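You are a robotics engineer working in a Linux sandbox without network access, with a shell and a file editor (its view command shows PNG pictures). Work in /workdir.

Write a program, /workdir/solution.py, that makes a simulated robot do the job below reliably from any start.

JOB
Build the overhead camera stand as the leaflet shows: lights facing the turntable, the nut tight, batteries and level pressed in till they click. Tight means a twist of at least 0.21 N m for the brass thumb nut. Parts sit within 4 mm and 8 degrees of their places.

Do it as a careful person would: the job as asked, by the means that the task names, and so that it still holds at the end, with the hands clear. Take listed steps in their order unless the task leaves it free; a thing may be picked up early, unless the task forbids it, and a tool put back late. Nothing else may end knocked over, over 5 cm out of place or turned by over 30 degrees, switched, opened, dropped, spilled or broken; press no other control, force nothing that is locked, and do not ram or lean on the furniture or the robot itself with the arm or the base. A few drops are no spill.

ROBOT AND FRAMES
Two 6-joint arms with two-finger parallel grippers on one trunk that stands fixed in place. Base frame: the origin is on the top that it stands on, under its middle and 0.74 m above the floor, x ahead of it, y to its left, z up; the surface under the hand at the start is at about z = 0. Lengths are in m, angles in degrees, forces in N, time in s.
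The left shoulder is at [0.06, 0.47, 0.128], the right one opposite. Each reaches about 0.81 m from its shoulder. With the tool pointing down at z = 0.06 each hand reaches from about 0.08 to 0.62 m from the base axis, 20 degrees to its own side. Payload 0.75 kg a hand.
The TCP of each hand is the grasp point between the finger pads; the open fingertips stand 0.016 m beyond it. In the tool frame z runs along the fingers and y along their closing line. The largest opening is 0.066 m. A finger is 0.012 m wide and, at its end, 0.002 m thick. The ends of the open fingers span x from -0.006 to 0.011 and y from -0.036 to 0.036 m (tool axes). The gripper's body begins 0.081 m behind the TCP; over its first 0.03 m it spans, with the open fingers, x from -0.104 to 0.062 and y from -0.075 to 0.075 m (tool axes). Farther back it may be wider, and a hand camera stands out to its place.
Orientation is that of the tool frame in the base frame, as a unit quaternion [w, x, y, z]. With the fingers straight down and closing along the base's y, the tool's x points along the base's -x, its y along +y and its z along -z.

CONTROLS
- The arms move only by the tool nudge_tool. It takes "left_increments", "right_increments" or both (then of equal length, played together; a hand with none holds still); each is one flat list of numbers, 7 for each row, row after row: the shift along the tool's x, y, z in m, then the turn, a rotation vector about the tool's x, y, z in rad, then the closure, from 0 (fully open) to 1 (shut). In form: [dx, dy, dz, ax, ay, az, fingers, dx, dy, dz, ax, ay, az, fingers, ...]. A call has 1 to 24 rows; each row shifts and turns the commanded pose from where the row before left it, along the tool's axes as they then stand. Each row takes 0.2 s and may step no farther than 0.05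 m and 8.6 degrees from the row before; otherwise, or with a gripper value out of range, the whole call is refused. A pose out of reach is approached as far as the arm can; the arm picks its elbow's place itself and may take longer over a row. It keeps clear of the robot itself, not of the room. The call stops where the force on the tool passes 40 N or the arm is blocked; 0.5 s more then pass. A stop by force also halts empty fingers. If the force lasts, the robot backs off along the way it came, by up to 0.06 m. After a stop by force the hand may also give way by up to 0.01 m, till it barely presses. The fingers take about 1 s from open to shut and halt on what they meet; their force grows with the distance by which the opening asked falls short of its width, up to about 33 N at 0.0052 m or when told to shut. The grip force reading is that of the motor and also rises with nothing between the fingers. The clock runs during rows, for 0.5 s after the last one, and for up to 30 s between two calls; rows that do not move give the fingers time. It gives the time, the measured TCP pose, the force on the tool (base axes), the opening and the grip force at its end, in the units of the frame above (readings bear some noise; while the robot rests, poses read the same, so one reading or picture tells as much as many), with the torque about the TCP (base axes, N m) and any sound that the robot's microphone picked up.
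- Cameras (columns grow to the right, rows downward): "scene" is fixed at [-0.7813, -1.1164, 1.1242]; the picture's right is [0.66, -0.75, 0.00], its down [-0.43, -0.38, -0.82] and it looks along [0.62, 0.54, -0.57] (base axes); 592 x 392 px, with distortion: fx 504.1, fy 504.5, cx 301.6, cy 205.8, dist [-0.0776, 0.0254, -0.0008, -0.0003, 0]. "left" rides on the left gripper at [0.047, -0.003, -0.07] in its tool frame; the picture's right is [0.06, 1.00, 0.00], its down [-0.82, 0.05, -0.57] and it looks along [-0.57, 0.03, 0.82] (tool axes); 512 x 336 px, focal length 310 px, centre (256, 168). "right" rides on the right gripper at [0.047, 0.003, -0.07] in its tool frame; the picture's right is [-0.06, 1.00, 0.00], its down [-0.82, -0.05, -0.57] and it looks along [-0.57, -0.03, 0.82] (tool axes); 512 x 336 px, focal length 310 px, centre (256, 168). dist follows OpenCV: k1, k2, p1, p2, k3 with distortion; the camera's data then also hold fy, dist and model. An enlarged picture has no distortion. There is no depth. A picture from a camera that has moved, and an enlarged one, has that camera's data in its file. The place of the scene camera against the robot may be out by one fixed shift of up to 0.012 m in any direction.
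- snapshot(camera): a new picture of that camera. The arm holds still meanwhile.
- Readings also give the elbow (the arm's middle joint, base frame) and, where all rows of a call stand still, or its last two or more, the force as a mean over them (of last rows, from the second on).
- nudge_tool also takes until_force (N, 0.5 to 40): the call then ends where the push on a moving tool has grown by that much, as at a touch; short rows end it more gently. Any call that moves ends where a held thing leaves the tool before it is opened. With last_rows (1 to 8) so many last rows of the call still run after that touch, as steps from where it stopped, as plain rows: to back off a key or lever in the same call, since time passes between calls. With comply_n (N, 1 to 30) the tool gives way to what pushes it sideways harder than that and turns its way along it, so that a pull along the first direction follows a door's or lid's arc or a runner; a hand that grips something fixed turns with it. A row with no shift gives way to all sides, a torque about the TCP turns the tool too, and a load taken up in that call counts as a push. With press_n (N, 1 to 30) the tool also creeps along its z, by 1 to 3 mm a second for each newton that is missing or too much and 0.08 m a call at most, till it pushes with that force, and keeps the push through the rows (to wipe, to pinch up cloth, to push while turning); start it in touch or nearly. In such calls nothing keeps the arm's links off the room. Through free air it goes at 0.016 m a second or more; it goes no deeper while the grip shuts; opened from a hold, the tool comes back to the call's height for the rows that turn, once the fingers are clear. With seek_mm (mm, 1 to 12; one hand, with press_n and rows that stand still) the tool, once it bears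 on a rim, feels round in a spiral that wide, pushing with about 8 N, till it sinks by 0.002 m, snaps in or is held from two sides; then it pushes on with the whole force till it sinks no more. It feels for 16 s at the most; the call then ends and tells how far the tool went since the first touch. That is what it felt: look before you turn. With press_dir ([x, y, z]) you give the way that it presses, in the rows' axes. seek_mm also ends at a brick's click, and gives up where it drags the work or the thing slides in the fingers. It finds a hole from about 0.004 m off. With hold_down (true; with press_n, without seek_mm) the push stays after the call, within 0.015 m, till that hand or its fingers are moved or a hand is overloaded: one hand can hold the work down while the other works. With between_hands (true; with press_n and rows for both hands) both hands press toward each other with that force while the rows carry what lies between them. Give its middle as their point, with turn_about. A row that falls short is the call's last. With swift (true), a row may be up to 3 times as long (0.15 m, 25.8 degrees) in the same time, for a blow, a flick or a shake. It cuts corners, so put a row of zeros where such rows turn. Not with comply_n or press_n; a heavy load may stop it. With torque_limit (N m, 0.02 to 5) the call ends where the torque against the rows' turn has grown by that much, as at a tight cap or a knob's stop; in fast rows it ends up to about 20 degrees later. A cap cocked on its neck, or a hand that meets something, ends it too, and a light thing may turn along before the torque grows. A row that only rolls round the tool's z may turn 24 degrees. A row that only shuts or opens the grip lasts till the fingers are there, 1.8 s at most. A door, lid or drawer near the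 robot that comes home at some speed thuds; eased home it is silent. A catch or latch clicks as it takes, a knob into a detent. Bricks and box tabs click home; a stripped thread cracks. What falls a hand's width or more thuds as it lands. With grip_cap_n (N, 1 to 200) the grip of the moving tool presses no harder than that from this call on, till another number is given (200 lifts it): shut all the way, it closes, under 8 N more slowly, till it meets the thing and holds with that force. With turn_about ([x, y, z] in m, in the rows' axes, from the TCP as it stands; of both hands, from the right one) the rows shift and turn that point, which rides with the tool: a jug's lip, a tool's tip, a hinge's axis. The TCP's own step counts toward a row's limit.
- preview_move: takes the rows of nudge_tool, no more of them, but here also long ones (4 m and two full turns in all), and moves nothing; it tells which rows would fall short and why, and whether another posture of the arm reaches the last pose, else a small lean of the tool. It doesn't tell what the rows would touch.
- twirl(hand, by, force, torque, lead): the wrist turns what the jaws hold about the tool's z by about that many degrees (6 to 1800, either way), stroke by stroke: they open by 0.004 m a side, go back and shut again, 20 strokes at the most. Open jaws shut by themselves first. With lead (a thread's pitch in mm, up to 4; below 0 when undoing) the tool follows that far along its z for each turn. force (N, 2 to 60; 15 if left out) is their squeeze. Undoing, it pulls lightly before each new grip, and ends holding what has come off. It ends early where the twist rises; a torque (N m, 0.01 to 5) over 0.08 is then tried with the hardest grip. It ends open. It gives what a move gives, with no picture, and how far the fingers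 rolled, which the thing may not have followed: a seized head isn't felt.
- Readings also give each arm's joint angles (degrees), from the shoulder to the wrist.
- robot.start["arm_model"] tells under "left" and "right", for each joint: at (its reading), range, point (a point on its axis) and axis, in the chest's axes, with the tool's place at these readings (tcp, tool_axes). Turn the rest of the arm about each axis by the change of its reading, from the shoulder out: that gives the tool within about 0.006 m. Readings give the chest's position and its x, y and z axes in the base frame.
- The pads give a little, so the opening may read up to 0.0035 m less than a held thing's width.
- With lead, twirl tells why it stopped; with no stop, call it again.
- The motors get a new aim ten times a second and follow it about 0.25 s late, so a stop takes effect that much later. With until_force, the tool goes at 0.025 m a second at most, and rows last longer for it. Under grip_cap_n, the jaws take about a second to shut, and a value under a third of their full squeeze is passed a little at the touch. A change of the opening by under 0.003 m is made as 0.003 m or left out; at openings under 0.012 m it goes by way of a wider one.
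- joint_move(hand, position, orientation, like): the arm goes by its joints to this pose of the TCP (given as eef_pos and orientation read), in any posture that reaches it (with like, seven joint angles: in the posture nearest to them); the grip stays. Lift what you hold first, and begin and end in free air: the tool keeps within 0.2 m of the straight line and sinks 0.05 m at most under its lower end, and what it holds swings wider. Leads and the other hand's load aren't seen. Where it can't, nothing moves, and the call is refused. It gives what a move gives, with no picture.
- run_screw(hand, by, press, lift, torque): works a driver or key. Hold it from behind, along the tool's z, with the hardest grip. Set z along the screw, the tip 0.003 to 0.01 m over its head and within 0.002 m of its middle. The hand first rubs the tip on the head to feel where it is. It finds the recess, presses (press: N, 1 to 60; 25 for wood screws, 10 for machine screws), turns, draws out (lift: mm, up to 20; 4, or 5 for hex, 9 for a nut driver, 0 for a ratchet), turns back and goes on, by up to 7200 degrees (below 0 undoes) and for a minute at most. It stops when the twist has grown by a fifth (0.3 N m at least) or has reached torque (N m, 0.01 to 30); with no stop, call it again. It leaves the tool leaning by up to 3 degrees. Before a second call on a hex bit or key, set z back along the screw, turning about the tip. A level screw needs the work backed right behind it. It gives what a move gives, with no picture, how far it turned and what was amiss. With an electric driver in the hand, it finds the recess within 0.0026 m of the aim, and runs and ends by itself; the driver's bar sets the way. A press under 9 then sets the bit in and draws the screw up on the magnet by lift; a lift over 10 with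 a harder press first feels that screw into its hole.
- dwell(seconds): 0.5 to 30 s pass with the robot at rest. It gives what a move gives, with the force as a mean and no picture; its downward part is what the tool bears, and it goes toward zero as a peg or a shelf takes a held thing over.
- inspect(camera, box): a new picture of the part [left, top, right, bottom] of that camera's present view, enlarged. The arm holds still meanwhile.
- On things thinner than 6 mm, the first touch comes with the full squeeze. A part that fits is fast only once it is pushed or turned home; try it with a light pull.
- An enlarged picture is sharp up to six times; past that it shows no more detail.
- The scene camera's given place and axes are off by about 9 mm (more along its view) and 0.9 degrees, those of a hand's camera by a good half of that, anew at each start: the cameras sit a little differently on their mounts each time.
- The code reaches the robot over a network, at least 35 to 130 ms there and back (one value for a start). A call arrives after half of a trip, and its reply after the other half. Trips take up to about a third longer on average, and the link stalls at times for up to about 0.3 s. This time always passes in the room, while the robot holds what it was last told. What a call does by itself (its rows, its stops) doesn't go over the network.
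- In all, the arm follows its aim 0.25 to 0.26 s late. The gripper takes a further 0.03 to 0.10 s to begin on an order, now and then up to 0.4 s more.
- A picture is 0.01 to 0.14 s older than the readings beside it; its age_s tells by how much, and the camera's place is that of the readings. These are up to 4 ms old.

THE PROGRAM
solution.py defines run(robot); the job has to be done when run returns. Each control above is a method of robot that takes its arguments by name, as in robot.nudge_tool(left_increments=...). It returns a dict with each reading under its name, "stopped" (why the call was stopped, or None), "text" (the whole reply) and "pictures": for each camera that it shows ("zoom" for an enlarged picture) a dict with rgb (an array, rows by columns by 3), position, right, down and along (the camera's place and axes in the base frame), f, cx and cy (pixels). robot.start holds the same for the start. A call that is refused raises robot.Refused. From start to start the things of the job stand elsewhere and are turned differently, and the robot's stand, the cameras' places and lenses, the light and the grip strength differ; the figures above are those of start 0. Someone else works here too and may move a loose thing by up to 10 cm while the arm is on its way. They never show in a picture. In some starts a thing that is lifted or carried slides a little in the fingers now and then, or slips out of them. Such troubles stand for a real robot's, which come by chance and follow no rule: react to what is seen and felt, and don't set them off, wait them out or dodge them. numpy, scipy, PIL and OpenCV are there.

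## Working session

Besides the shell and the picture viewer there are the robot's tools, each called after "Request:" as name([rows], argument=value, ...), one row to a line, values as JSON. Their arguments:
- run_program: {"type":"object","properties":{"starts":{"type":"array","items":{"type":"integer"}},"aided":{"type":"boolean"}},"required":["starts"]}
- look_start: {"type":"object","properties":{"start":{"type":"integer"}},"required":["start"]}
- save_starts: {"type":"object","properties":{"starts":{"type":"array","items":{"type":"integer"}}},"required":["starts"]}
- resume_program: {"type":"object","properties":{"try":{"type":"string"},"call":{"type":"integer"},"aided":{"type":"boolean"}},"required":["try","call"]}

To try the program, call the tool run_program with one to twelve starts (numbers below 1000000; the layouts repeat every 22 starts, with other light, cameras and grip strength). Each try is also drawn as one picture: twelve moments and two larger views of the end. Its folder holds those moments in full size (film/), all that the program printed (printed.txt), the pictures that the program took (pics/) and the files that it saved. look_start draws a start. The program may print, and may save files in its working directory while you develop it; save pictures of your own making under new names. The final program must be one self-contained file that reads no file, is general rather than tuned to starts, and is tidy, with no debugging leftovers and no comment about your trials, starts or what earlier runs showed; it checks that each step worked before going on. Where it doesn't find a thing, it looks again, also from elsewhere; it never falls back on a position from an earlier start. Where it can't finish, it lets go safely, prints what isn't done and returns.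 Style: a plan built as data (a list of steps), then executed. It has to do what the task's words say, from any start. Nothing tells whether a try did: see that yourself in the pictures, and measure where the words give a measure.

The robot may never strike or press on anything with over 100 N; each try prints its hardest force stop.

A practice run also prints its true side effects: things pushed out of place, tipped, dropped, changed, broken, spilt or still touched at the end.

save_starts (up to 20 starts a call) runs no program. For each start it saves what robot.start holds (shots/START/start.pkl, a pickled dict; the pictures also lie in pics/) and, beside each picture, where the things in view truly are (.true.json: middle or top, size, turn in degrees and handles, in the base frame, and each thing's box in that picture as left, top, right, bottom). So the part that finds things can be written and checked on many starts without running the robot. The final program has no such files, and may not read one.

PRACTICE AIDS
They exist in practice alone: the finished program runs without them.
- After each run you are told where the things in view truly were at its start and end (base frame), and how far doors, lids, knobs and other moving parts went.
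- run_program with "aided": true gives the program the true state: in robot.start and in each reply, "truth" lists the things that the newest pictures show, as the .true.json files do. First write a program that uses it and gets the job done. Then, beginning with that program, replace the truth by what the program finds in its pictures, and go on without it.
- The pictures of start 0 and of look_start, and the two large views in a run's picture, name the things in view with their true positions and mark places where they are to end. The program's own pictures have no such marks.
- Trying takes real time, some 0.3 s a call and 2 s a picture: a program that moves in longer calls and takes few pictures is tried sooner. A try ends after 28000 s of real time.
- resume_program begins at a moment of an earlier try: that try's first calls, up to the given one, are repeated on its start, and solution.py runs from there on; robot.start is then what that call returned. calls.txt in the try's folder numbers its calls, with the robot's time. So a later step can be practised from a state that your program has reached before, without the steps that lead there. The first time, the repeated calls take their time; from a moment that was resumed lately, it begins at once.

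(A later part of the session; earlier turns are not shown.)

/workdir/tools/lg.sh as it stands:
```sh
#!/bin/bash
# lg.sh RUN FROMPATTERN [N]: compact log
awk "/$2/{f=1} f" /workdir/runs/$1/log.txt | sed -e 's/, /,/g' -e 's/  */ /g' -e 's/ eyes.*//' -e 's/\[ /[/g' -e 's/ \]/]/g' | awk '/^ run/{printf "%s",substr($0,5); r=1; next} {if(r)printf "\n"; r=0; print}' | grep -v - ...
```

```bash
cd /workdir; tools/lg.sh 024_start3 "low" 170 150
```

```text
low [-0.6 0.6 6.8 0.2 -0.6 0.1] [-2.3 -2.5 2.2] [0.14 0.03 0.08] gap 26.5 -12.0 t: 430.4
 see 6 2.7s column 0.88/988 d[-0.0,0.1,-0.1,0.1,0.1,-0.2] base 0.92/1395 d[0.6,0.1,-0.0,-0.0,0.0,-0.1] arm 0.92/2217 d[-0.2,0.2,-0.1,0.1,-0.0,0.5] nut
 look call 219 off [-0.1 0. 7.2 0.1 -0.3 1.4] F [-0.5,-0.5,-1.6] gap 40.6
STROKE left 300 0.0
 see 7 0.8s column 0.92/48 d[0.0,-0.2,-0.1,-0.4,0.1,1.6] base 0.83/959 d[-0.0,-0.2,0.0,0.0,0.0,-0.0] arm 0.96/265 d[-0.1,0.1,-0.1,0.4,0.8,-2.0] nut 0.
 [1.1 -0.7 -6.] [-0.4 -0.2 -0.1]
 [0.3 1.1 -1.1]
stroke 0 total 0 gap 26.5 z 6.385177577274817
 15 lag 0.3 pos [0.3 1.1 -0.1] [-2.6 4.8 -1.] T 0.12 gap 26.5 
 30 lag 0.6 pos [-0.6 0.6 -0.] [-3. 6.1 0.4] T 0.07 gap 26.5 
 45 lag 0.4 pos [-0.6 0.4 -0.3] [-3.4 4. 0.8] T 0.12 gap 26.5 
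 60 lag 0.5 pos [-0.4 0.5 -0.1] [-4. 6.6 -0.2] T 0.10 gap 26.5 
 75 lag 0.5 pos [-0.5 0.1 -0.] [-2.6 6.6 0.6] T 0.14 gap 26.5 
 90 lag 0.5 pos [-0.4 -0.1 -0.5] [-2.9 5.8 0.6] T 0.05 gap 26.5 
 105 lag 0.7 pos [-0.5 0.2 -0.6] [-2.3 6.8 0.5] T 0.10 gap 26.5 
 120 lag 0.7 pos [-0.6 -0.1 -0.4] [-3.2 6.9 -0.1] T 0.07 gap 26.5 
 135 lag 0.6 pos [-0.6 -0.1 -0.5] [-2.8 7.4 0.] T 0.12 gap 26.5 
 150 lag 0.5 pos [-1.3 -0.4 -0.6] [2. -3. 7.6] T 0.10 gap 26.5 
 165 lag 0.5 pos [-1. -0.3 -0.6] [0.9 -3.5 4.8] T 0.10 gap 26.5 
 180 lag 0.3 pos [-0.9 -0.2 -0.7] [2.3 -7.5 8.] T 0.07 gap 26.5 
 195 lag 0.3 pos [-0.5 0.2 -0.6] [4. -7.4 5.3] T 0.09 gap 26.5 
 210 lag 0.6 pos [0.2 0.3 -0.7] [3.1 -7.8 3.7] T 0.08 gap 26.5 
 225 lag 0.5 pos [-0.1 0. -0.5] [3.5 -7.6 4.7] T 0.04 gap 26.5 
 240 lag 0.4 pos [-0.2 0.3 -0.7] [3.6 -8.5 5.9] T 0.08 gap 26.5 
 255 lag 0.4 pos [-0.2 0.3 -0.9] [2.8 -7.9 4.2] T 0.11 gap 26.5 
 270 lag 0.4 pos [-0.6 0.7 -1.] [2.8 -7.6 3.8] T 0.09 gap 26.5 
 285 lag 0.5 pos [-0.8 0.9 -0.8] [2.1 -4.1 0.6] T 0.07 gap 26.5 
 300 lag 0.3 pos [-0.4 0.7 -1.] [0.9 -4.5 2.4] T 0.07 gap 26.5 
 see 8 1.6s column 0.69/205 d[-0.1,-0.0,-0.3,0.2,-0.2,-0.2] base 0.95/810 d[-0.1,0.3,0.0,-0.0,0.0,-0.0] arm 0.91/1671 d[-0.2,-0.6,0.4,-0.8,-0.6,0.7] n
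nut z 6.087497128321672 arm [-0.31 -0.47 0.37 -3.98 -0.03 0.57]
 [-0.5 -0.2 0.5]
stroke 1 total 300 gap 26.5 z 6.087497128321672
 315 lag 0.6 pos [0.2 0.5 -0.1] [-1.5 6.3 0.6] T 0.10 gap 26.5 
 330 lag 0.7 pos [0. 0.8 -0.4] [-2. 6.6 0.4] T 0.10 gap 26.5 
 345 lag 0.8 pos [0.3 0.4 -0.3] [-3.1 5.7 0.6] T 0.13 gap 26.5 
 360 lag 0.6 pos [-0.1 0.1 -0.2] [-1.8 5. -0.3] T 0.08 gap 26.5 
 375 lag 0.7 pos [-0.1 -0. -0.6] [-2.9 7.5 -0.2] T 0.10 gap 26.5 
 390 lag 0.8 pos [-0.1 -0.1 -0.4] [-0.8 3.8 1.5] T 0.11 gap 26.5 
 405 lag 0.5 pos [0.1 -0.2 -0.5] [-1.2 4.3 1.3] T 0.07 gap 26.5 
 420 lag 0.5 pos [0.2 -0.1 -0.5] [-2.4 7.8 0.4] T 0.10 gap 26.5 
 435 lag 0.8 pos [0. -0.2 -0.7] [-1.4 3.9 1.4] T 0.11 gap 26.5 
 450 lag 0.7 pos [0.4 -0.3 -0.9] [-3.1 8.4 0.3] T 0.13 gap 26.5 
 465 lag 0.7 pos [0.2 -0.6 -0.8] [1.5 -1.1 5.8] T 0.08 gap 26.5 
 480 lag 0.6 pos [0.7 -0.3 -0.8] [-1.1 2.5 1.] T 0.08 gap 26.5 
 495 lag 0.7 pos [1. -0.5 -1.] [2. -3.5 3.4] T 0.11 gap 26.5 
 510 lag 0.8 pos [1. -0.5 -1.] [3. -8.1 5.3] T 0.10 gap 26.5 
 525 lag 0.7 pos [0.7 -0.7 -1.] [4. -7.6 5.4] T 0.12 gap 26.5 
 540 lag 1.0 pos [0.6 -1.1 -1.] [3.2 -7. 4.7] T 0.08 gap 26.5 
 555 lag 0.7 pos [1.1 -0.6 -1.1] [4.1 -8.4 5.1] T 0.10 gap 26.5 
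 570 lag 0.7 pos [0.4 -0.6 -0.9] [2.4 -5.5 2.4] T 0.07 gap 26.5 
 585 lag 0.6 pos [0.2 -0.1 -1.5] [1.4 -3.5 0.8] T 0.08 gap 26.5 
 600 lag 0.6 pos [0.3 -0.1 -1.2] [4.2 -7.5 4.3] T 0.07 gap 26.5 
 see 9 1.8s column 0.68/204 d[0.2,0.1,-0.0,-0.3,-0.1,-0.4] base 0.95/829 d[0.2,-0.0,-0.0,0.0,-0.0,0.0] arm 0.89/1734 d[-0.0,-0.0,-0.0,-0.2,0.0,-0.1] n
nut z 5.074157597672297 arm [-0.35 -0.5 0.35 -4.22 -0.03 0.48]
 [-0.2 -0.7 2.7] [-0.8 0.5 -0.7]
stroke 2 total 600 gap 26.5 z 5.074157597672297
 615 lag 0.5 pos [0.2 -0.1 -0.1] [-0.1 1.1 -0.6] T 0.06 gap 26.5 
 630 lag 0.2 pos [-0.4 0.2 -0.4] [-3.1 8.1 -0.1] T 0.10 gap 26.5 
 645 lag 0.0 pos [-0.7 -0.2 -0.4] [-2.8 8.1 0.3] T 0.10 gap 26.5 
 660 lag 0.2 pos [-0.5 -0.1 -0.4] [-1.3 4.3 0.5] T 0.11 gap 26.5 
 675 lag 0.3 pos [-0.6 -0.2 -0.3] [-1.3 2.5 1.8] T 0.10 gap 26.5 
 690 lag -0.0 pos [-0.1 0.1 -0.7] [-2.5 6.1 -0.4] T 0.12 gap 26.5 
 705 lag 0.1 pos [-0.1 -0.1 -0.4] [-1.5 2.2 0.9] T 0.13 gap 26.5 
 720 lag 0.3 pos [0.1 0. -0.5] [-3.9 8.4 -0.7] T 0.10 gap 26.5 
 735 lag 0.3 pos [0. -0.1 -0.5] [-1.1 1. 2.8] T 0.08 gap 26.5 
 750 lag 0.1 pos [0.6 -0.3 -0.6] [-3.1 6.6 0.] T 0.10 gap 26.5 
 765 lag 0.2 pos [0.1 -0.4 -0.7] [0.8 -1.8 5.2] T 0.12 gap 26.5 
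 780 lag 0.1 pos [0.2 -0.8 -0.9] [-0.9 1.1 0.] T 0.10 gap 26.5 
 795 lag 0.0 pos [0.8 -0.8 -0.7] [-0.4 0.7 0.3] T 0.07 gap 26.5 
 810 lag 0.4 pos [1.1 -0.5 -0.8] [4. -7.2 5.4] T 0.09 gap 26.5 
 825 lag 0.4 pos [1. -1. -0.8] [3.2 -7.7 5.3] T 0.03 gap 26.5 
 840 lag 0.6 pos [1.1 -0.8 -1.] [2.6 -8. 4.3] T 0.06 gap 26.5 
 855 lag 0.5 pos [0.9 -0.9 -0.9] [3.8 -8.1 5.2] T 0.11 gap 26.5 
 870 lag 0.2 pos [0.3 -0.6 -1.] [3.4 -7.8 4.5] T 0.10 gap 26.5 
 885 lag 0.4 pos [0.4 -0.4 -1.1] [3.2 -8.4 5.1] T 0.09 gap 26.5 
 900 lag 0.3 pos [0.1 -0.4 -1.2] [2.5 -7.9 5.] T 0.07 gap 26.5 
 see 10 1.6s column 0.65/196 d[0.1,0.0,0.0,0.1,-0.0,0.4] base 0.95/784 d[-0.1,-0.0,0.0,-0.0,-0.0,0.0] arm 0.90/1735 d[-0.1,0.0,0.0,0.0,0.1,-0.6] nut 0
nut z 3.9871644318125163 arm [-0.42 -0.49 0.4 -4.19 0. -0.11]
 [0.7 0. 0.]
stroke 3 total 900 gap 26.5 z 3.9871644318125163
 915 lag 0.2 pos [0.2 0.2 -0.2] [-0.9 1.5 0.4] T 0.08 gap 26.5 
 930 lag 0.2 pos [-0.3 -0.2 -0.] [-3.1 7.3 -0.4] T 0.12 gap 26.5 
 945 lag 0.4 pos [-0.4 -0.1 -0.2] [-4.5 6.9 -0.1] T 0.11 gap 26.5 
 960 lag 0.4 pos [-0. 0.1 0.] [-3.2 6.9 -0.4] T 0.06 gap 26.5 
 975 lag 0.2 pos [-0.4 -0.6 -0.1] [-4.3 7.7 -0.4] T 0.10 gap 26.5 
 990 lag 0.4 pos [-0. -0.6 -0.4] [-2.9 5.9 0.7] T 0.09 gap 26.5 
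 1005 lag 0.4 pos [-0.1 -0.4 -0.6] [1.1 -1.1 5.6] T 0.05 gap 26.5 
 1020 lag 0.3 pos [-0.4 0.3 -0.6] [-2.5 7.2 0.6] T 0.10 gap 26.5 
 1035 lag 0.2 pos [-0.4 0.3 -0.4] [-1.8 4.7 -0.2] T 0.11 gap 26.5 
 1050 lag 0.1 pos [-0.2 0. -0.5] [-2.9 5.6 -0.1] T 0.09 gap 26.5 
 1065 lag 0.2 pos [-0.3 0.1 -0.6] [2.1 -5.9 8.9] T 0.13 gap 26.5 
 1080 lag -0.3 pos [0.8 0.4 -0.7] [3.2 -6.1 3.7] T 0.08 gap 26.5 
 1095 lag 0.2 pos [1. 0.1 -0.7] [3.8 -8.2 6.3] T 0.08 gap 26.5 
 1110 lag 0.2 pos [0.7 -0.1 -0.7] [2.6 -7.3 4.6] T 0.10 gap 26.5 
 1125 lag 0.3 pos [0.8 -0.4 -0.8] [2. -5. 3.9] T 0.08 gap 26.5 
 1140 lag 0.1 pos [0.4 -0.5 -0.9] [2.3 -7.9 4.5] T 0.09 gap 26.5 
 1155 lag 0.1 pos [0.2 -0.6 -1.] [2.6 -8.7 4.6] T 0.08 gap 26.5 
 1170 lag -0.1 pos [-0.2 -0.7 -0.8] [3.1 -7.3 5.] T 0.13 gap 26.5 
 1185 lag 0.0 pos [-0. -0.7 -1.2] [2.7 -6.9 5.2] T 0.09 gap 26.5 
 1200 lag 0.3 pos [-0.4 -0.7 -0.8] [2.1 -5.7 3.5] T 0.11 gap 26.5 
 see 11 1.7s column 0.63/196 d[-0.1,-0.1,0.2,0.1,0.0,-0.0] base 0.95/817 d[-0.0,0.1,-0.0,0.0,0.0,-0.0] arm 0.90/1754 d[-0.0,-0.0,-0.2,-0.1,-0.1,0.5] n
nut z 2.7200718165049977 arm [-0.43 -0.52 0.17 -4.29 -0.09 0.36]
 [0.7 -1. 0.7]
stroke 4 total 1200 gap 26.5 z 2.7200718165049977
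 1215 lag 0.2 pos [0.3 0.7 -0.1] [-2.8 5.6 -0.5] T 0.08 gap 26.5 
 1230 lag 0.1 pos [-0.3 0.6 -0.3] [-2.6 6.1 -0.2] T 0.09 gap 26.5 
 1245 lag 0.0 pos [-0.5 0.5 -0.4] [-3.3 10.7 -0.1] T 0.11 gap 26.5 
 1260 lag 0.3 pos [-0.3 0.4 -0.3] [-0.7 3.6 3.8] T 0.08 gap 26.5 
 1275 lag 0.4 pos [0.2 0.3 -0.5] [-1.7 2.5 3.] T 0.05 gap 26.5 
 1290 lag 0.4 pos [0.5 0.2 -0.5] [-2.8 6.5 0.6] T 0.06 gap 26.5 
 1305 lag 0.4 pos [0.4 0.2 -0.4] [-4.4 7.5 0.6] T 0.10 gap 26.5 
 1320 lag 0.1 pos [0.4 -0.4 -0.6] [-2.5 6.8 0.1] T 0.08 gap 26.5 
 1335 lag 0.7 pos [0.4 -0.5 -0.7] [-1.6 4.1 0.6] T 0.13 gap 26.5 
 1350 lag 0.4 pos [0.4 -0.6 -0.9] [-1.7 4.3 0.4] T 0.11 gap 26.5 
 1365 lag 0.3 pos [0.4 -0.9 -0.9] [1.8 -6.1 9.2] T 0.09 gap 26.5 
 1380 lag 0.4 pos [0.6 -0.8 -1.] [3.4 -8.4 7.3] T 0.13 gap 26.5 
 1395 lag 0.2 pos [0.2 -0.8 -1.] [3.2 -7.7 5.5] T 0.11 gap 26.5 
 1410 lag 0.4 pos [0.5 -0.5 -1.1] [3.1 -6. 2.4] T 0.13 gap 26.5 
 1425 lag 0.3 pos [0.8 -0.3 -1.] [4.1 -7.4 5.] T 0.14 gap 26.5 
 1440 lag 0.4 pos [0.3 -0.6 -1.] [3.6 -8.3 5.6] T 0.08 gap 26.5 
 1455 lag 0.1 pos [0.1 -0.7 -1.1] [2.1 -4.4 0.5] T 0.13 gap 26.5 
 1470 lag 0.2 pos [-0.4 -0.5 -1.2] [4.6 -7.7 4.1] T 0.09 gap 26.5 
 1485 lag 0.2 pos [-0.4 0. -1.1] [3.1 -7.7 4.] T 0.11 gap 26.5 
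 1500 lag -0.0 pos [-0.2 -0. -1.2] [2.6 -7.1 3.9] T 0.08 gap 26.5 
 see 12 1.7s column 0.67/186 d[-0.2,0.0,-0.0,-0.1,0.0,-0.5] base 0.95/809 d[0.1,-0.1,-0.0,0.0,0.0,0.1] arm 0.91/1840 d[0.0,-0.2,-0.1,0.1,0.0,-0.1] nut
nut z 1.7164217385753773 arm [-0.39 -0.68 0.11 -4.17 -0.06 0.27]
 [0.4 -0.2 0.7]
stroke 5 total 1500 gap 26.5 z 1.7164217385753773
 1515 lag 0.2 pos [0.2 0.5 -0.1] [-2.8 6.6 0.2] T 0.11 gap 26.5 
 1530 lag 0.3 pos [-0.6 0. 0.1] [0. 0.9 4.3] T 0.09 gap 26.5 
 1545 lag 0.2 pos [-0.6 0.1 0.] [-3.6 8. -0.2] T 0.12 gap 26.5 
 1560 lag 0.4 pos [-0.3 0.2 -0.] [-2.6 6.6 0.8] T 0.11 gap 26.5 
 1575 lag 0.2 pos [-0.2 -0.1 -0.2] [-3.5 8.8 0.3] T 0.12 gap 26.5 
 1590 lag 0.5 pos [-0.2 0.1 -0.2] [-1.2 3.5 2.4] T 0.08 gap 26.5 
 1605 lag 0.4 pos [0.1 0.1 -0.3] [-1.8 6.2 0.3] T 0.09 gap 26.5 
 1620 lag 0.4 pos [-0. 0.1 -0.3] [-0.9 0.9 1.9] T 0.12 gap 26.5 
 1635 lag 0.5 pos [-0.1 -0.2 -0.4] [-2.7 6.7 0.] T 0.16 gap 26.5 
 1650 lag 0.6 pos [0.2 -0.1 -0.4] [-0.6 1.8 2.3] T 0.06 gap 26.5 
 1665 lag 0.3 pos [0.4 -0.7 -0.4] [-1.1 2.3 0.3] T 0.09 gap 26.5 
 1680 lag 0.7 pos [0.8 -0.2 -0.7] [1.9 -7.4 7.4] T 0.10 gap 26.5 
 1695 lag 0.4 pos [0.8 -0.2 -0.7] [2.8 -7.4 5.9] T 0.08 gap 26.5 
 1710 lag 0.3 pos [0.7 -0.5 -0.8] [2.4 -7.8 5.8] T 0.11 gap 26.5 
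 1725 lag 0.5 pos [0.9 -0.6 -0.6] [2.6 -3.2 1.1] T 0.10 gap 26.5 
 1740 lag 0.4 pos [0.7 -0.4 -0.8] [3.4 -9.2 4.7] T 0.11 gap 26.5 
 1755 lag 0.3 pos [1. 0.2 -0.7] [0.5 -0.1 0.] T 0.13 gap 26.5 
 1770 lag 0.5 pos [1. 0.1 -0.9] [3.6 -7.6 5.8] T 0.11 gap 26.5 
 1785 lag 0.2 pos [0.7 -0.3 -0.6] [2.4 -4.6 2.6] T 0.09 gap 26.5 
 1800 lag 0.7 pos [0.7 -0.3 -1.1] [2.4 -6.2 4.1] T 0.09 gap 26.5 
 see 13 1.6s column 0.60/185 d[0.1,-0.0,-0.0,-0.3,0.1,-0.4] base 0.95/820 d[-0.1,0.2,0.0,-0.0,0.0,-0.1] arm 0.88/1848 d[0.0,0.2,-0.1,-0.1,0.1,-0.1] nu
nut z 0.7330979578596555 arm [-0.35 -0.53 0.04 -4.32 0.08 0.21]
 [0.9 0.4 1.8]
stroke 6 total 1800 gap 26.5 z 0.7330979578596555
 1815 lag 0.3 pos [-0. 0.3 -0.] [-2.2 6.3 -0.3] T 0.12 gap 26.5 
 1830 lag 0.2 pos [-0.6 -0. -0.1] [-2.9 7.6 0.] T 0.09 gap 26.5 
 1845 lag 0.1 pos [-0.9 0.2 -0.3] [-2.3 5.9 0.] T 0.11 gap 26.5 
 1860 lag 0.3 pos [-0.9 0. -0.3] [-2.4 7.7 1.1] T 0.11 gap 26.5 
 1875 lag 0.3 pos [-0.6 -0. -0.3] [0.5 1.5 3.6] T 0.09 gap 26.5 
 1890 lag 0.3 pos [-0.6 -0.2 -0.2] [-1.1 4.1 0.7] T 0.10 gap 26.5 
 1905 lag 0.3 pos [-0.5 -0.2 -0.7] [-2.9 5.5 -1.1] T 0.13 gap 26.5 
 1920 lag 0.1 pos [-0.3 -0.3 -0.6] [-3.1 7. -0.3] T 0.09 gap 26.5 
 1935 lag 0.5 pos [-0.3 -0.3 -0.7] [-2.4 5.7 0.] T 0.13 gap 26.5 
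 1950 lag 0.1 pos [-0.7 -0.4 -0.8] [-0.3 -0.4 3.5] T 0.12 gap 26.5 
 1965 lag 0.3 pos [-0.4 -0.6 -0.6] [3.8 -6.2 8.6] T 0.09 gap 26.5 
 1980 lag 0.4 pos [0.1 -0.4 -0.8] [3.2 -8.1 7.5] T 0.12 gap 26.5 
 1995 lag 0.5 pos [0.3 -0.6 -0.9] [3.1 -8.2 5.8] T 0.10 gap 26.5 
 2010 lag 0.5 pos [0.3 -0.4 -0.9] [3.2 -6.7 5.7] T 0.12 gap 26.5 
 2025 lag 0.5 pos [-0.1 -0.5 -0.9] [3.8 -6.5 4.8] T 0.12 gap 26.5 
 2040 lag 0.4 pos [0.1 -0.2 -1.1] [3.4 -6.1 2.8] T 0.09 gap 26.5 
 2055 lag 0.1 pos [-0.1 0. -1.1] [1.6 -3.8 1.6] T 0.09 gap 26.5 
 2070 lag 0.2 pos [-0.4 0.3 -1.1] [1.4 -4. 1.3] T 0.09 gap 26.5 
```

```bash
cd /workdir; tail -50 runs/024_start3/log.txt | cut -c1-220; echo; tail -20 runs/024_start3/printed.txt | cut -c1-200; wc -l src/*.py tools/*.py
```

```text
    1755 lag 0.3 pos [ 1.   0.2 -0.7] [ 0.5 -0.1  0. ] T 0.13 gap 26.5 
    1770 lag 0.5 pos [ 1.   0.1 -0.9] [ 3.6 -7.6  5.8] T 0.11 gap 26.5 
    1785 lag 0.2 pos [ 0.7 -0.3 -0.6] [ 2.4 -4.6  2.6] T 0.09 gap 26.5 
    1800 lag 0.7 pos [ 0.7 -0.3 -1.1] [ 2.4 -6.2  4.1] T 0.09 gap 26.5 
   see 13 1.6s column 0.60/185 d[0.1, -0.0, -0.0, -0.3, 0.1, -0.4] base 0.95/820 d[-0.1, 0.2, 0.0, -0.0, 0.0, -0.1] arm 0.88/1848 d[0.0, 0.2, -0.1, -0.1, 0.1, -0.1] nut 0.79/1083 d[-0.2, 0.0, -1.0, -0.3, 0.5, 0.9] eyes [
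nut z 0.7330979578596555 arm [-0.35 -0.53  0.04 -4.32  0.08  0.21]
      run [0.9 0.4 1.8]
stroke 6 total 1800 gap 26.5 z 0.7330979578596555
    1815 lag 0.3 pos [-0.   0.3 -0. ] [-2.2  6.3 -0.3] T 0.12 gap 26.5 
    1830 lag 0.2 pos [-0.6 -0.  -0.1] [-2.9  7.6  0. ] T 0.09 gap 26.5 
    1845 lag 0.1 pos [-0.9  0.2 -0.3] [-2.3  5.9  0. ] T 0.11 gap 26.5 
    1860 lag 0.3 pos [-0.9  0.  -0.3] [-2.4  7.7  1.1] T 0.11 gap 26.5 
    1875 lag 0.3 pos [-0.6 -0.  -0.3] [0.5 1.5 3.6] T 0.09 gap 26.5 
    1890 lag 0.3 pos [-0.6 -0.2 -0.2] [-1.1  4.1  0.7] T 0.10 gap 26.5 
    1905 lag 0.3 pos [-0.5 -0.2 -0.7] [-2.9  5.5 -1.1] T 0.13 gap 26.5 
    1920 lag 0.1 pos [-0.3 -0.3 -0.6] [-3.1  7.  -0.3] T 0.09 gap 26.5 
    1935 lag 0.5 pos [-0.3 -0.3 -0.7] [-2.4  5.7  0. ] T 0.13 gap 26.5 
    1950 lag 0.1 pos [-0.7 -0.4 -0.8] [-0.3 -0.4  3.5] T 0.12 gap 26.5 
    1965 lag 0.3 pos [-0.4 -0.6 -0.6] [ 3.8 -6.2  8.6] T 0.09 gap 26.5 
    1980 lag 0.4 pos [ 0.1 -0.4 -0.8] [ 3.2 -8.1  7.5] T 0.12 gap 26.5 
    1995 lag 0.5 pos [ 0.3 -0.6 -0.9] [ 3.1 -8.2  5.8] T 0.10 gap 26.5 
    2010 lag 0.5 pos [ 0.3 -0.4 -0.9] [ 3.2 -6.7  5.7] T 0.12 gap 26.5 
    2025 lag 0.5 pos [-0.1 -0.5 -0.9] [ 3.8 -6.5  4.8] T 0.12 gap 26.5 
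    2040 lag 0.4 pos [ 0.1 -0.2 -1.1] [ 3.4 -6.1  2.8] T 0.09 gap 26.5 
    2055 lag 0.1 pos [-0.1  0.  -1.1] [ 1.6 -3.8  1.6] T 0.09 gap 26.5 
    2070 lag 0.2 pos [-0.4  0.3 -1.1] [ 1.4 -4.   1.3] T 0.09 gap 26.5 
    2085 lag -0.0 pos [-0.5  0.2 -1.1] [ 2.5 -6.8  5.7] T 0.10 gap 26.5 
    2100 lag 0.1 pos [-0.4  0.3 -1.2] [ 2.3 -6.6  5.1] T 0.13 gap 26.5 
   see 14 1.6s column 0.59/233 d[-0.1, 0.1, 0.4, -0.1, 0.1, 0.1] base 0.94/786 d[0.0, -0.3, -0.0, 0.0, -0.0, 0.1] arm 0.62/1855 d[0.0, 0.2, -0.8, 0.8, 0.0, -0.5] nut 0.80/1051 d[0.2, 0.2, -1.8, 0.1, -0.8, -0.2] eyes [[0.
nut z -1.0721596878927642 arm [-0.32 -0.43 -0.78 -3.47  0.11 -0.33]
      run [1.4 0.6 1.1]
stroke 7 total 2100 gap 26.5 z -1.0721596878927642
    2115 lag 0.7 pos [-0.2  0.5 -0.1] [-4.1  7.4  0.3] T 0.08 gap 26.5 
    2130 lag 0.3 pos [-0.4  0.9 -0.3] [-2.5  5.9  0.3] T 0.08 gap 26.5 
    2145 lag 0.5 pos [-0.3  0.6 -0.4] [-1.3  4.2  2.4] T 0.10 gap 26.5 
    2160 lag 0.7 pos [-0.2  0.6 -0.4] [-2.5  5.5 -0.1] T 0.25 gap 26.5 
    2175 lag 1.1 pos [ 1.3  1.2 -0.6] [-4.8  8.9  0.2] T 0.39 gap 26.5 
    2190 lag 0.6 pos [ 1.1  0.  -1. ] [-0.7  2.8  0.9] T 0.14 gap 26.9 
    2205 lag 1.5 pos [ 1.4 -1.7 -1.4] [-1.8  5.1  0. ] T 0.47 gap 26.5 
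    2220 lag 1.2 pos [ 0.4 -3.7 -1. ] [-0.4  2.1  0.4] T 0.26 gap 26.1 
    2235 lag 0.9 pos [-3.3 -5.1 -1.2] [ 2.3 -2.2  0.5] T 0.11 gap 23.4 
   ! 455 nudge_tool stopped in row 2 (left hand): the held thing left the tool; the commanded pose is now the measured one left joints allow a turn about the tool's z of: [170.0, -170.0]|stopped in row 2 (left hand): the
Traceback (most recent call last):
  File "solution.py", line 37, in run
    arm.lean_on(PAD,-5*UP); arm.move(arm.joints_for(A@turn('z',-np.array([a-7.5,a]))@G)); total+=15
                            ~~~~~~~~^^^^^^^^^^^^^^^^^^^^^^^^^^^^^^^^^^^^^^^^^^^^^^^^^^^^
  File "/workdir/src/f_arm.py", line 111, in move
    raise Trouble(f"the {self.hand} arm was stopped ({stopped})")
core.Trouble: the left arm was stopped (stopped in row 2 (left hand): the held thing left the tool; the commanded pose is now the measured one)


    88 src/a_geometry.py
    50 src/b_kinematics.py
   256 src/c_shapes.py
   110 src/d_parts.py
   263 src/e_vision.py
   178 src/f_arm.py
   192 src/g_cell.py
   175 src/h_route.py
    74 src/i_calibration.py
   196 src/j_skills.py
    26 src/k_nut.py
    21 src/p_plan.py
    70 tools/ba.py
    30 tools/core.py
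    45 tools/dev0.py
    42 tools/dev1.py
    84 tools/harness.py
    15 tools/montage.py
    49 tools/truthcell.py
  1964 total
```

```bash
cd /workdir; cat solution.py; cat src/a_geometry.py src/b_kinematics.py
```

```text
import sys; sys.path.insert(0,'/workdir/tools')
from harness import *
import traceback
def extra(r): return '|'.join(l for l in r['text'].split('\n') if not any(l.startswith(p) for p in('left_','right_','right j','left j','chest')))[:500]
def run(robot):
    k=3 if robot.start['t']<400 else 10
    spy=Spy(robot,{3:159,10:207}[k]); cell,done=restore(spy,f'/workdir/runs/018_start{k}/cp_arm.pkl')
    for a in cell.arms: a.friction=FRICTION
    try:
        a=done['arm']; a.anchor(a.pose@turn('x',-3.8),spread(SEATED),a.parent)
        step=PLAN[13]; on=done['column']; goal=on.world()@shift(z=173.5)
        th=[t for t in cell.things if t.kind is NUT][0]
        arm,pose=core.bring(cell,th,goal,step.mouth+30)
        def show(tag): log(tag,f.offset().round(1),arm.force,arm.torque,'gap %.1f'%arm.gap,arm.motors[5].round(0),extra(spy.last))
        seat=Frame(inverse(on.world())@pose,parent=on)
        f=Fitting(cell,arm,seat,13.5)
        cell.travel(arm,arm.kinematics.solve(f.over(step.mouth+30)))
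        f.enter(); arm.glide(f.over(4)); show('low')
        th.anchor(seat.pose@shift(z=6.5),spread((.4,.4,2,2,2,8)),on); let_go(arm,40); f.look()
        pts=f.mating_points()
        def axis(): 
            return on.world()@shift(z=th.pose[2,3])@turn('z',heading(th.pose))
        arm,hands=best_stroke(cell,axis(),th); log('STROKE',arm.hand,(len(hands)-1)*5,180-lean(hands[0]))
        cell.travel(arm,arm.kinematics.solve(axis()@hands[0]@shift(z=-50))); arm.set_jaws(40)
        confirm(cell,[close_view(cell,arm,th)],[th],th.middle())
        arm.settle(axis()@hands[0]@shift(z=-40),axis()@hands[0]@shift(z=-20),PAD,1.2)
        total=0; tight=False; watch=cell.observe([arm.peer],pts,(),150)
        for n in range(30):
            A=axis()
            for _ in range(3):
                arm.run_in(A@hands[0]@shift(z=-20),A@hands[0]); miss=step_of(inverse(A@hands[0])@arm.frame.pose); arm.learn(.7)
                if np.all(np.abs(miss[:3])<[2,2,2.5]): break
            arm.goal=arm.goal*.3+.7*arm.joints(); arm.set_jaws(0); H=inverse(A)@arm.frame.pose; G=inverse(A)@arm.goal_pose()
            log('stroke',n,'total',total,'gap %.1f'%arm.gap,'z',th.pose[2,3]-173.5)
            L=(len(hands)-1)*5
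            for a in range(15,L+1,15):
                arm.lean_on(PAD,-5*UP); arm.move(arm.joints_for(A@turn('z',-np.array([a-7.5,a]))@G)); total+=15
                d=inverse(A)@arm.frame.pose@inverse(H)@turn('z',a)
                log('   ',total,'lag %.1f'%heading(d),'pos',d[:3,3].round(1),arm.force,'T %.2f'%arm.torque[2],'gap %.1f'%arm.gap,extra(spy.last)[9:])
                if arm.torque[2]>.55: tight=True; break
            arm.strain=np.zeros(6); arm.move([arm.goal]); arm.set_jaws(40)
            arm.glide(arm.goal_pose()@shift(z=-20))
            th.anchor(th.pose@turn('z',-(a%30)),spread((.4,.4,1.5,1,1,8)),on)
            confirm(cell,[cell.shoot(arm.peer,th.middle(),150),close_view(cell,arm,th)],[th],th.middle())
            log('nut z',th.pose[2,3]-173.5,'arm',step_of(inverse(PLAN[12].seat)@done['arm'].pose))
            if tight: break
            back=axis()@hands[::-1]@shift(z=-20); arm.move(arm.joints_for(back[max(0,(L-a)//5)::3]))
    except Exception: log(traceback.format_exc())
from collections import namedtuple
from copy import copy
from functools import cached_property

import cv2
import numpy as np
from scipy.optimize import least_squares
from scipy.sparse.csgraph import dijkstra
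from scipy.spatial import cKDTree
from scipy.spatial.transform import Rotation

# ---------------------------------------------------------------- rigid motions (mm, degrees)

DEG = np.pi / 180
UP = np.array([0.0, 0.0, 1.0])


def unit(v):
    return v / np.maximum(np.linalg.norm(v, axis=-1, keepdims=True), 1e-12)


def grid(*axes):
    """All combinations of the given values, one to a row."""
    return np.stack(np.meshgrid(*axes, indexing="ij"), -1).reshape(-1, len(axes)).astype(float)


def shift(x=0.0, y=0.0, z=0.0):
    pose = np.zeros(np.broadcast(x, y, z).shape + (4, 4)) + np.eye(4)
    pose[..., 0, 3], pose[..., 1, 3], pose[..., 2, 3] = x, y, z
    return pose


def turn(axis, degrees):
    """A turn about the axis 'x', 'y' or 'z'."""
    j, k = {"x": (1, 2), "y": (2, 0), "z": (0, 1)}[axis]
    angle = np.asarray(degrees) * DEG
    pose = np.zeros(angle.shape + (4, 4)) + np.eye(4)
    pose[..., j, j] = pose[..., k, k] = np.cos(angle)
    pose[..., k, j], pose[..., j, k] = np.sin(angle), -np.sin(angle)
    return pose


def motion(step):
    """The pose for a shift step[:3] and a rotation vector step[3:]."""
    step = np.asarray(step, float)
    pose = shift(*step.T[:3])
    pose[..., :3, :3] = Rotation.from_rotvec(step[..., 3:], degrees=True).as_matrix()
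    return pose


def step_of(pose):
    """The inverse of motion()."""
    return np.concatenate([pose[..., :3, 3], Rotation.from_matrix(pose[..., :3, :3]).as_rotvec(degrees=True)], -1)


def inverse(pose):
    back = np.zeros_like(pose) + np.eye(4)
    back[..., :3, :3] = np.swapaxes(pose[..., :3, :3], -1, -2)
    back[..., :3, 3:] = -back[..., :3, :3] @ pose[..., :3, 3:]
    return back


def carry(pose, points):
    offset = pose[..., None, :3, 3] if np.ndim(points) > 1 else pose[..., :3, 3]
    return points @ np.swapaxes(pose[..., :3, :3], -1, -2) + offset


def gap_between(a, b):
    """Distance and angle between poses."""
    cos = (np.sum(a[..., :3, :3] * b[..., :3, :3], (-2, -1)) - 1) / 2
    return np.linalg.norm((a - b)[..., :3, 3], axis=-1), np.arccos(np.clip(cos, -1, 1)) / DEG


def heading(pose):
    return np.arctan2(pose[..., 1, 0], pose[..., 0, 0]) / DEG


def lean(pose):
    return np.arccos(np.clip(pose[..., 2, 2], -1, 1)) / DEG


def adjoint(pose):
    """Maps a small step in a frame's own axes to the same step in the outer frame."""
    rot, (x, y, z) = pose[:3, :3], pose[:3, 3]
    out = np.zeros((6, 6))
    out[:3, :3] = out[3:, 3:] = rot
    out[:3, 3:] = np.array([[0, -z, y], [z, 0, -x], [-y, x, 0]]) @ rot * DEG
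    return out
# ---------------------------------------------------------------- arm kinematics

UPPER_ARM, ELBOW_OFFSET, FOREARM, HAND_LENGTH = 300.0, 60.0, 300.0, 200.0
LINKS = shift(x=[0, 0, ELBOW_OFFSET, 0, 0, 0], z=[0, 0, UPPER_ARM, FOREARM, 0, 0])
DOWN = turn("y", 180)


def pose_from_reading(reading, hand):
    w, x, y, z = reading[hand + "_orientation"]
    pose = shift(*np.array(reading[hand + "_eef_pos"]) * 1000)
    pose[:3, :3] = Rotation.from_quat([x, y, z, w]).as_matrix()
    return pose


class Kinematics:
    """Six joints: waist, shoulder, elbow, forearm roll, wrist pitch and wrist roll."""

    def __init__(self, start, hand):
        model = start["arm_model"][hand]
        self.shoulder = (np.array(start["chest position"]) + model["point"][1]) * 1000
        self.sense = np.array([model["axis"][0][2], 1, 1] * 2)[[0, 1, 2, 3, 4, 0]]
        self.limits = np.array(model["range"])[[0, 1, 3, 4, 5, 6]]

    def chain(self, joints):
        """The frames after each joint, and last the tool's."""
        pose, frames = shift(*self.shoulder), []
        for link, axis, angle in zip(LINKS, "zyyzyz", np.moveaxis(joints * self.sense, -1, 0)):
            pose = pose @ link @ turn(axis, angle)
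            frames.append(pose)
        return frames + [pose @ shift(z=HAND_LENGTH)]

    def forward(self, joints):
        return self.chain(joints)[-1]

    def solve(self, pose):
        """The joints for tool poses, with the elbow up and the wrist bent forward; stretched where out of reach."""
        x, y, z = np.moveaxis(pose[..., :3, 3] - HAND_LENGTH * pose[..., :3, 2] - self.shoulder, -1, 0)
        upper, crook = np.hypot(UPPER_ARM, ELBOW_OFFSET), np.arctan2(ELBOW_OFFSET, UPPER_ARM)
        bend = np.arccos(np.clip((x * x + y * y + z * z - upper ** 2 - FOREARM ** 2) / (2 * upper * FOREARM), -1, 1))
        rise = np.arctan2(np.hypot(x, y), z) - np.arctan2(FOREARM * np.sin(bend), upper + FOREARM * np.cos(bend))
        wrist = inverse(turn("z", np.arctan2(y, x) / DEG) @ turn("y", (rise + bend) / DEG)) @ pose
        angles = [np.arctan2(y, x), rise - crook, bend + crook, np.arctan2(wrist[..., 1, 2], wrist[..., 0, 2]),
                  np.arccos(np.clip(wrist[..., 2, 2], -1, 1)), np.arctan2(wrist[..., 2, 1], -wrist[..., 2, 0])]
        return np.stack(angles, -1) / DEG * self.sense

    def leeway(self, joints):
        """Degrees left to the nearest joint stop, stretched elbow or straight wrist."""
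        low = np.maximum(self.limits[:, 0], [-150, -180, 22, -110, 14, -180])
        high = np.minimum(self.limits[:, 1], [150, 180, 180, 110, 180, 180])
        return np.min(np.minimum(joints - low, high - joints) * [1, 1, 0.5, 1, 0.5, 1], -1)
```

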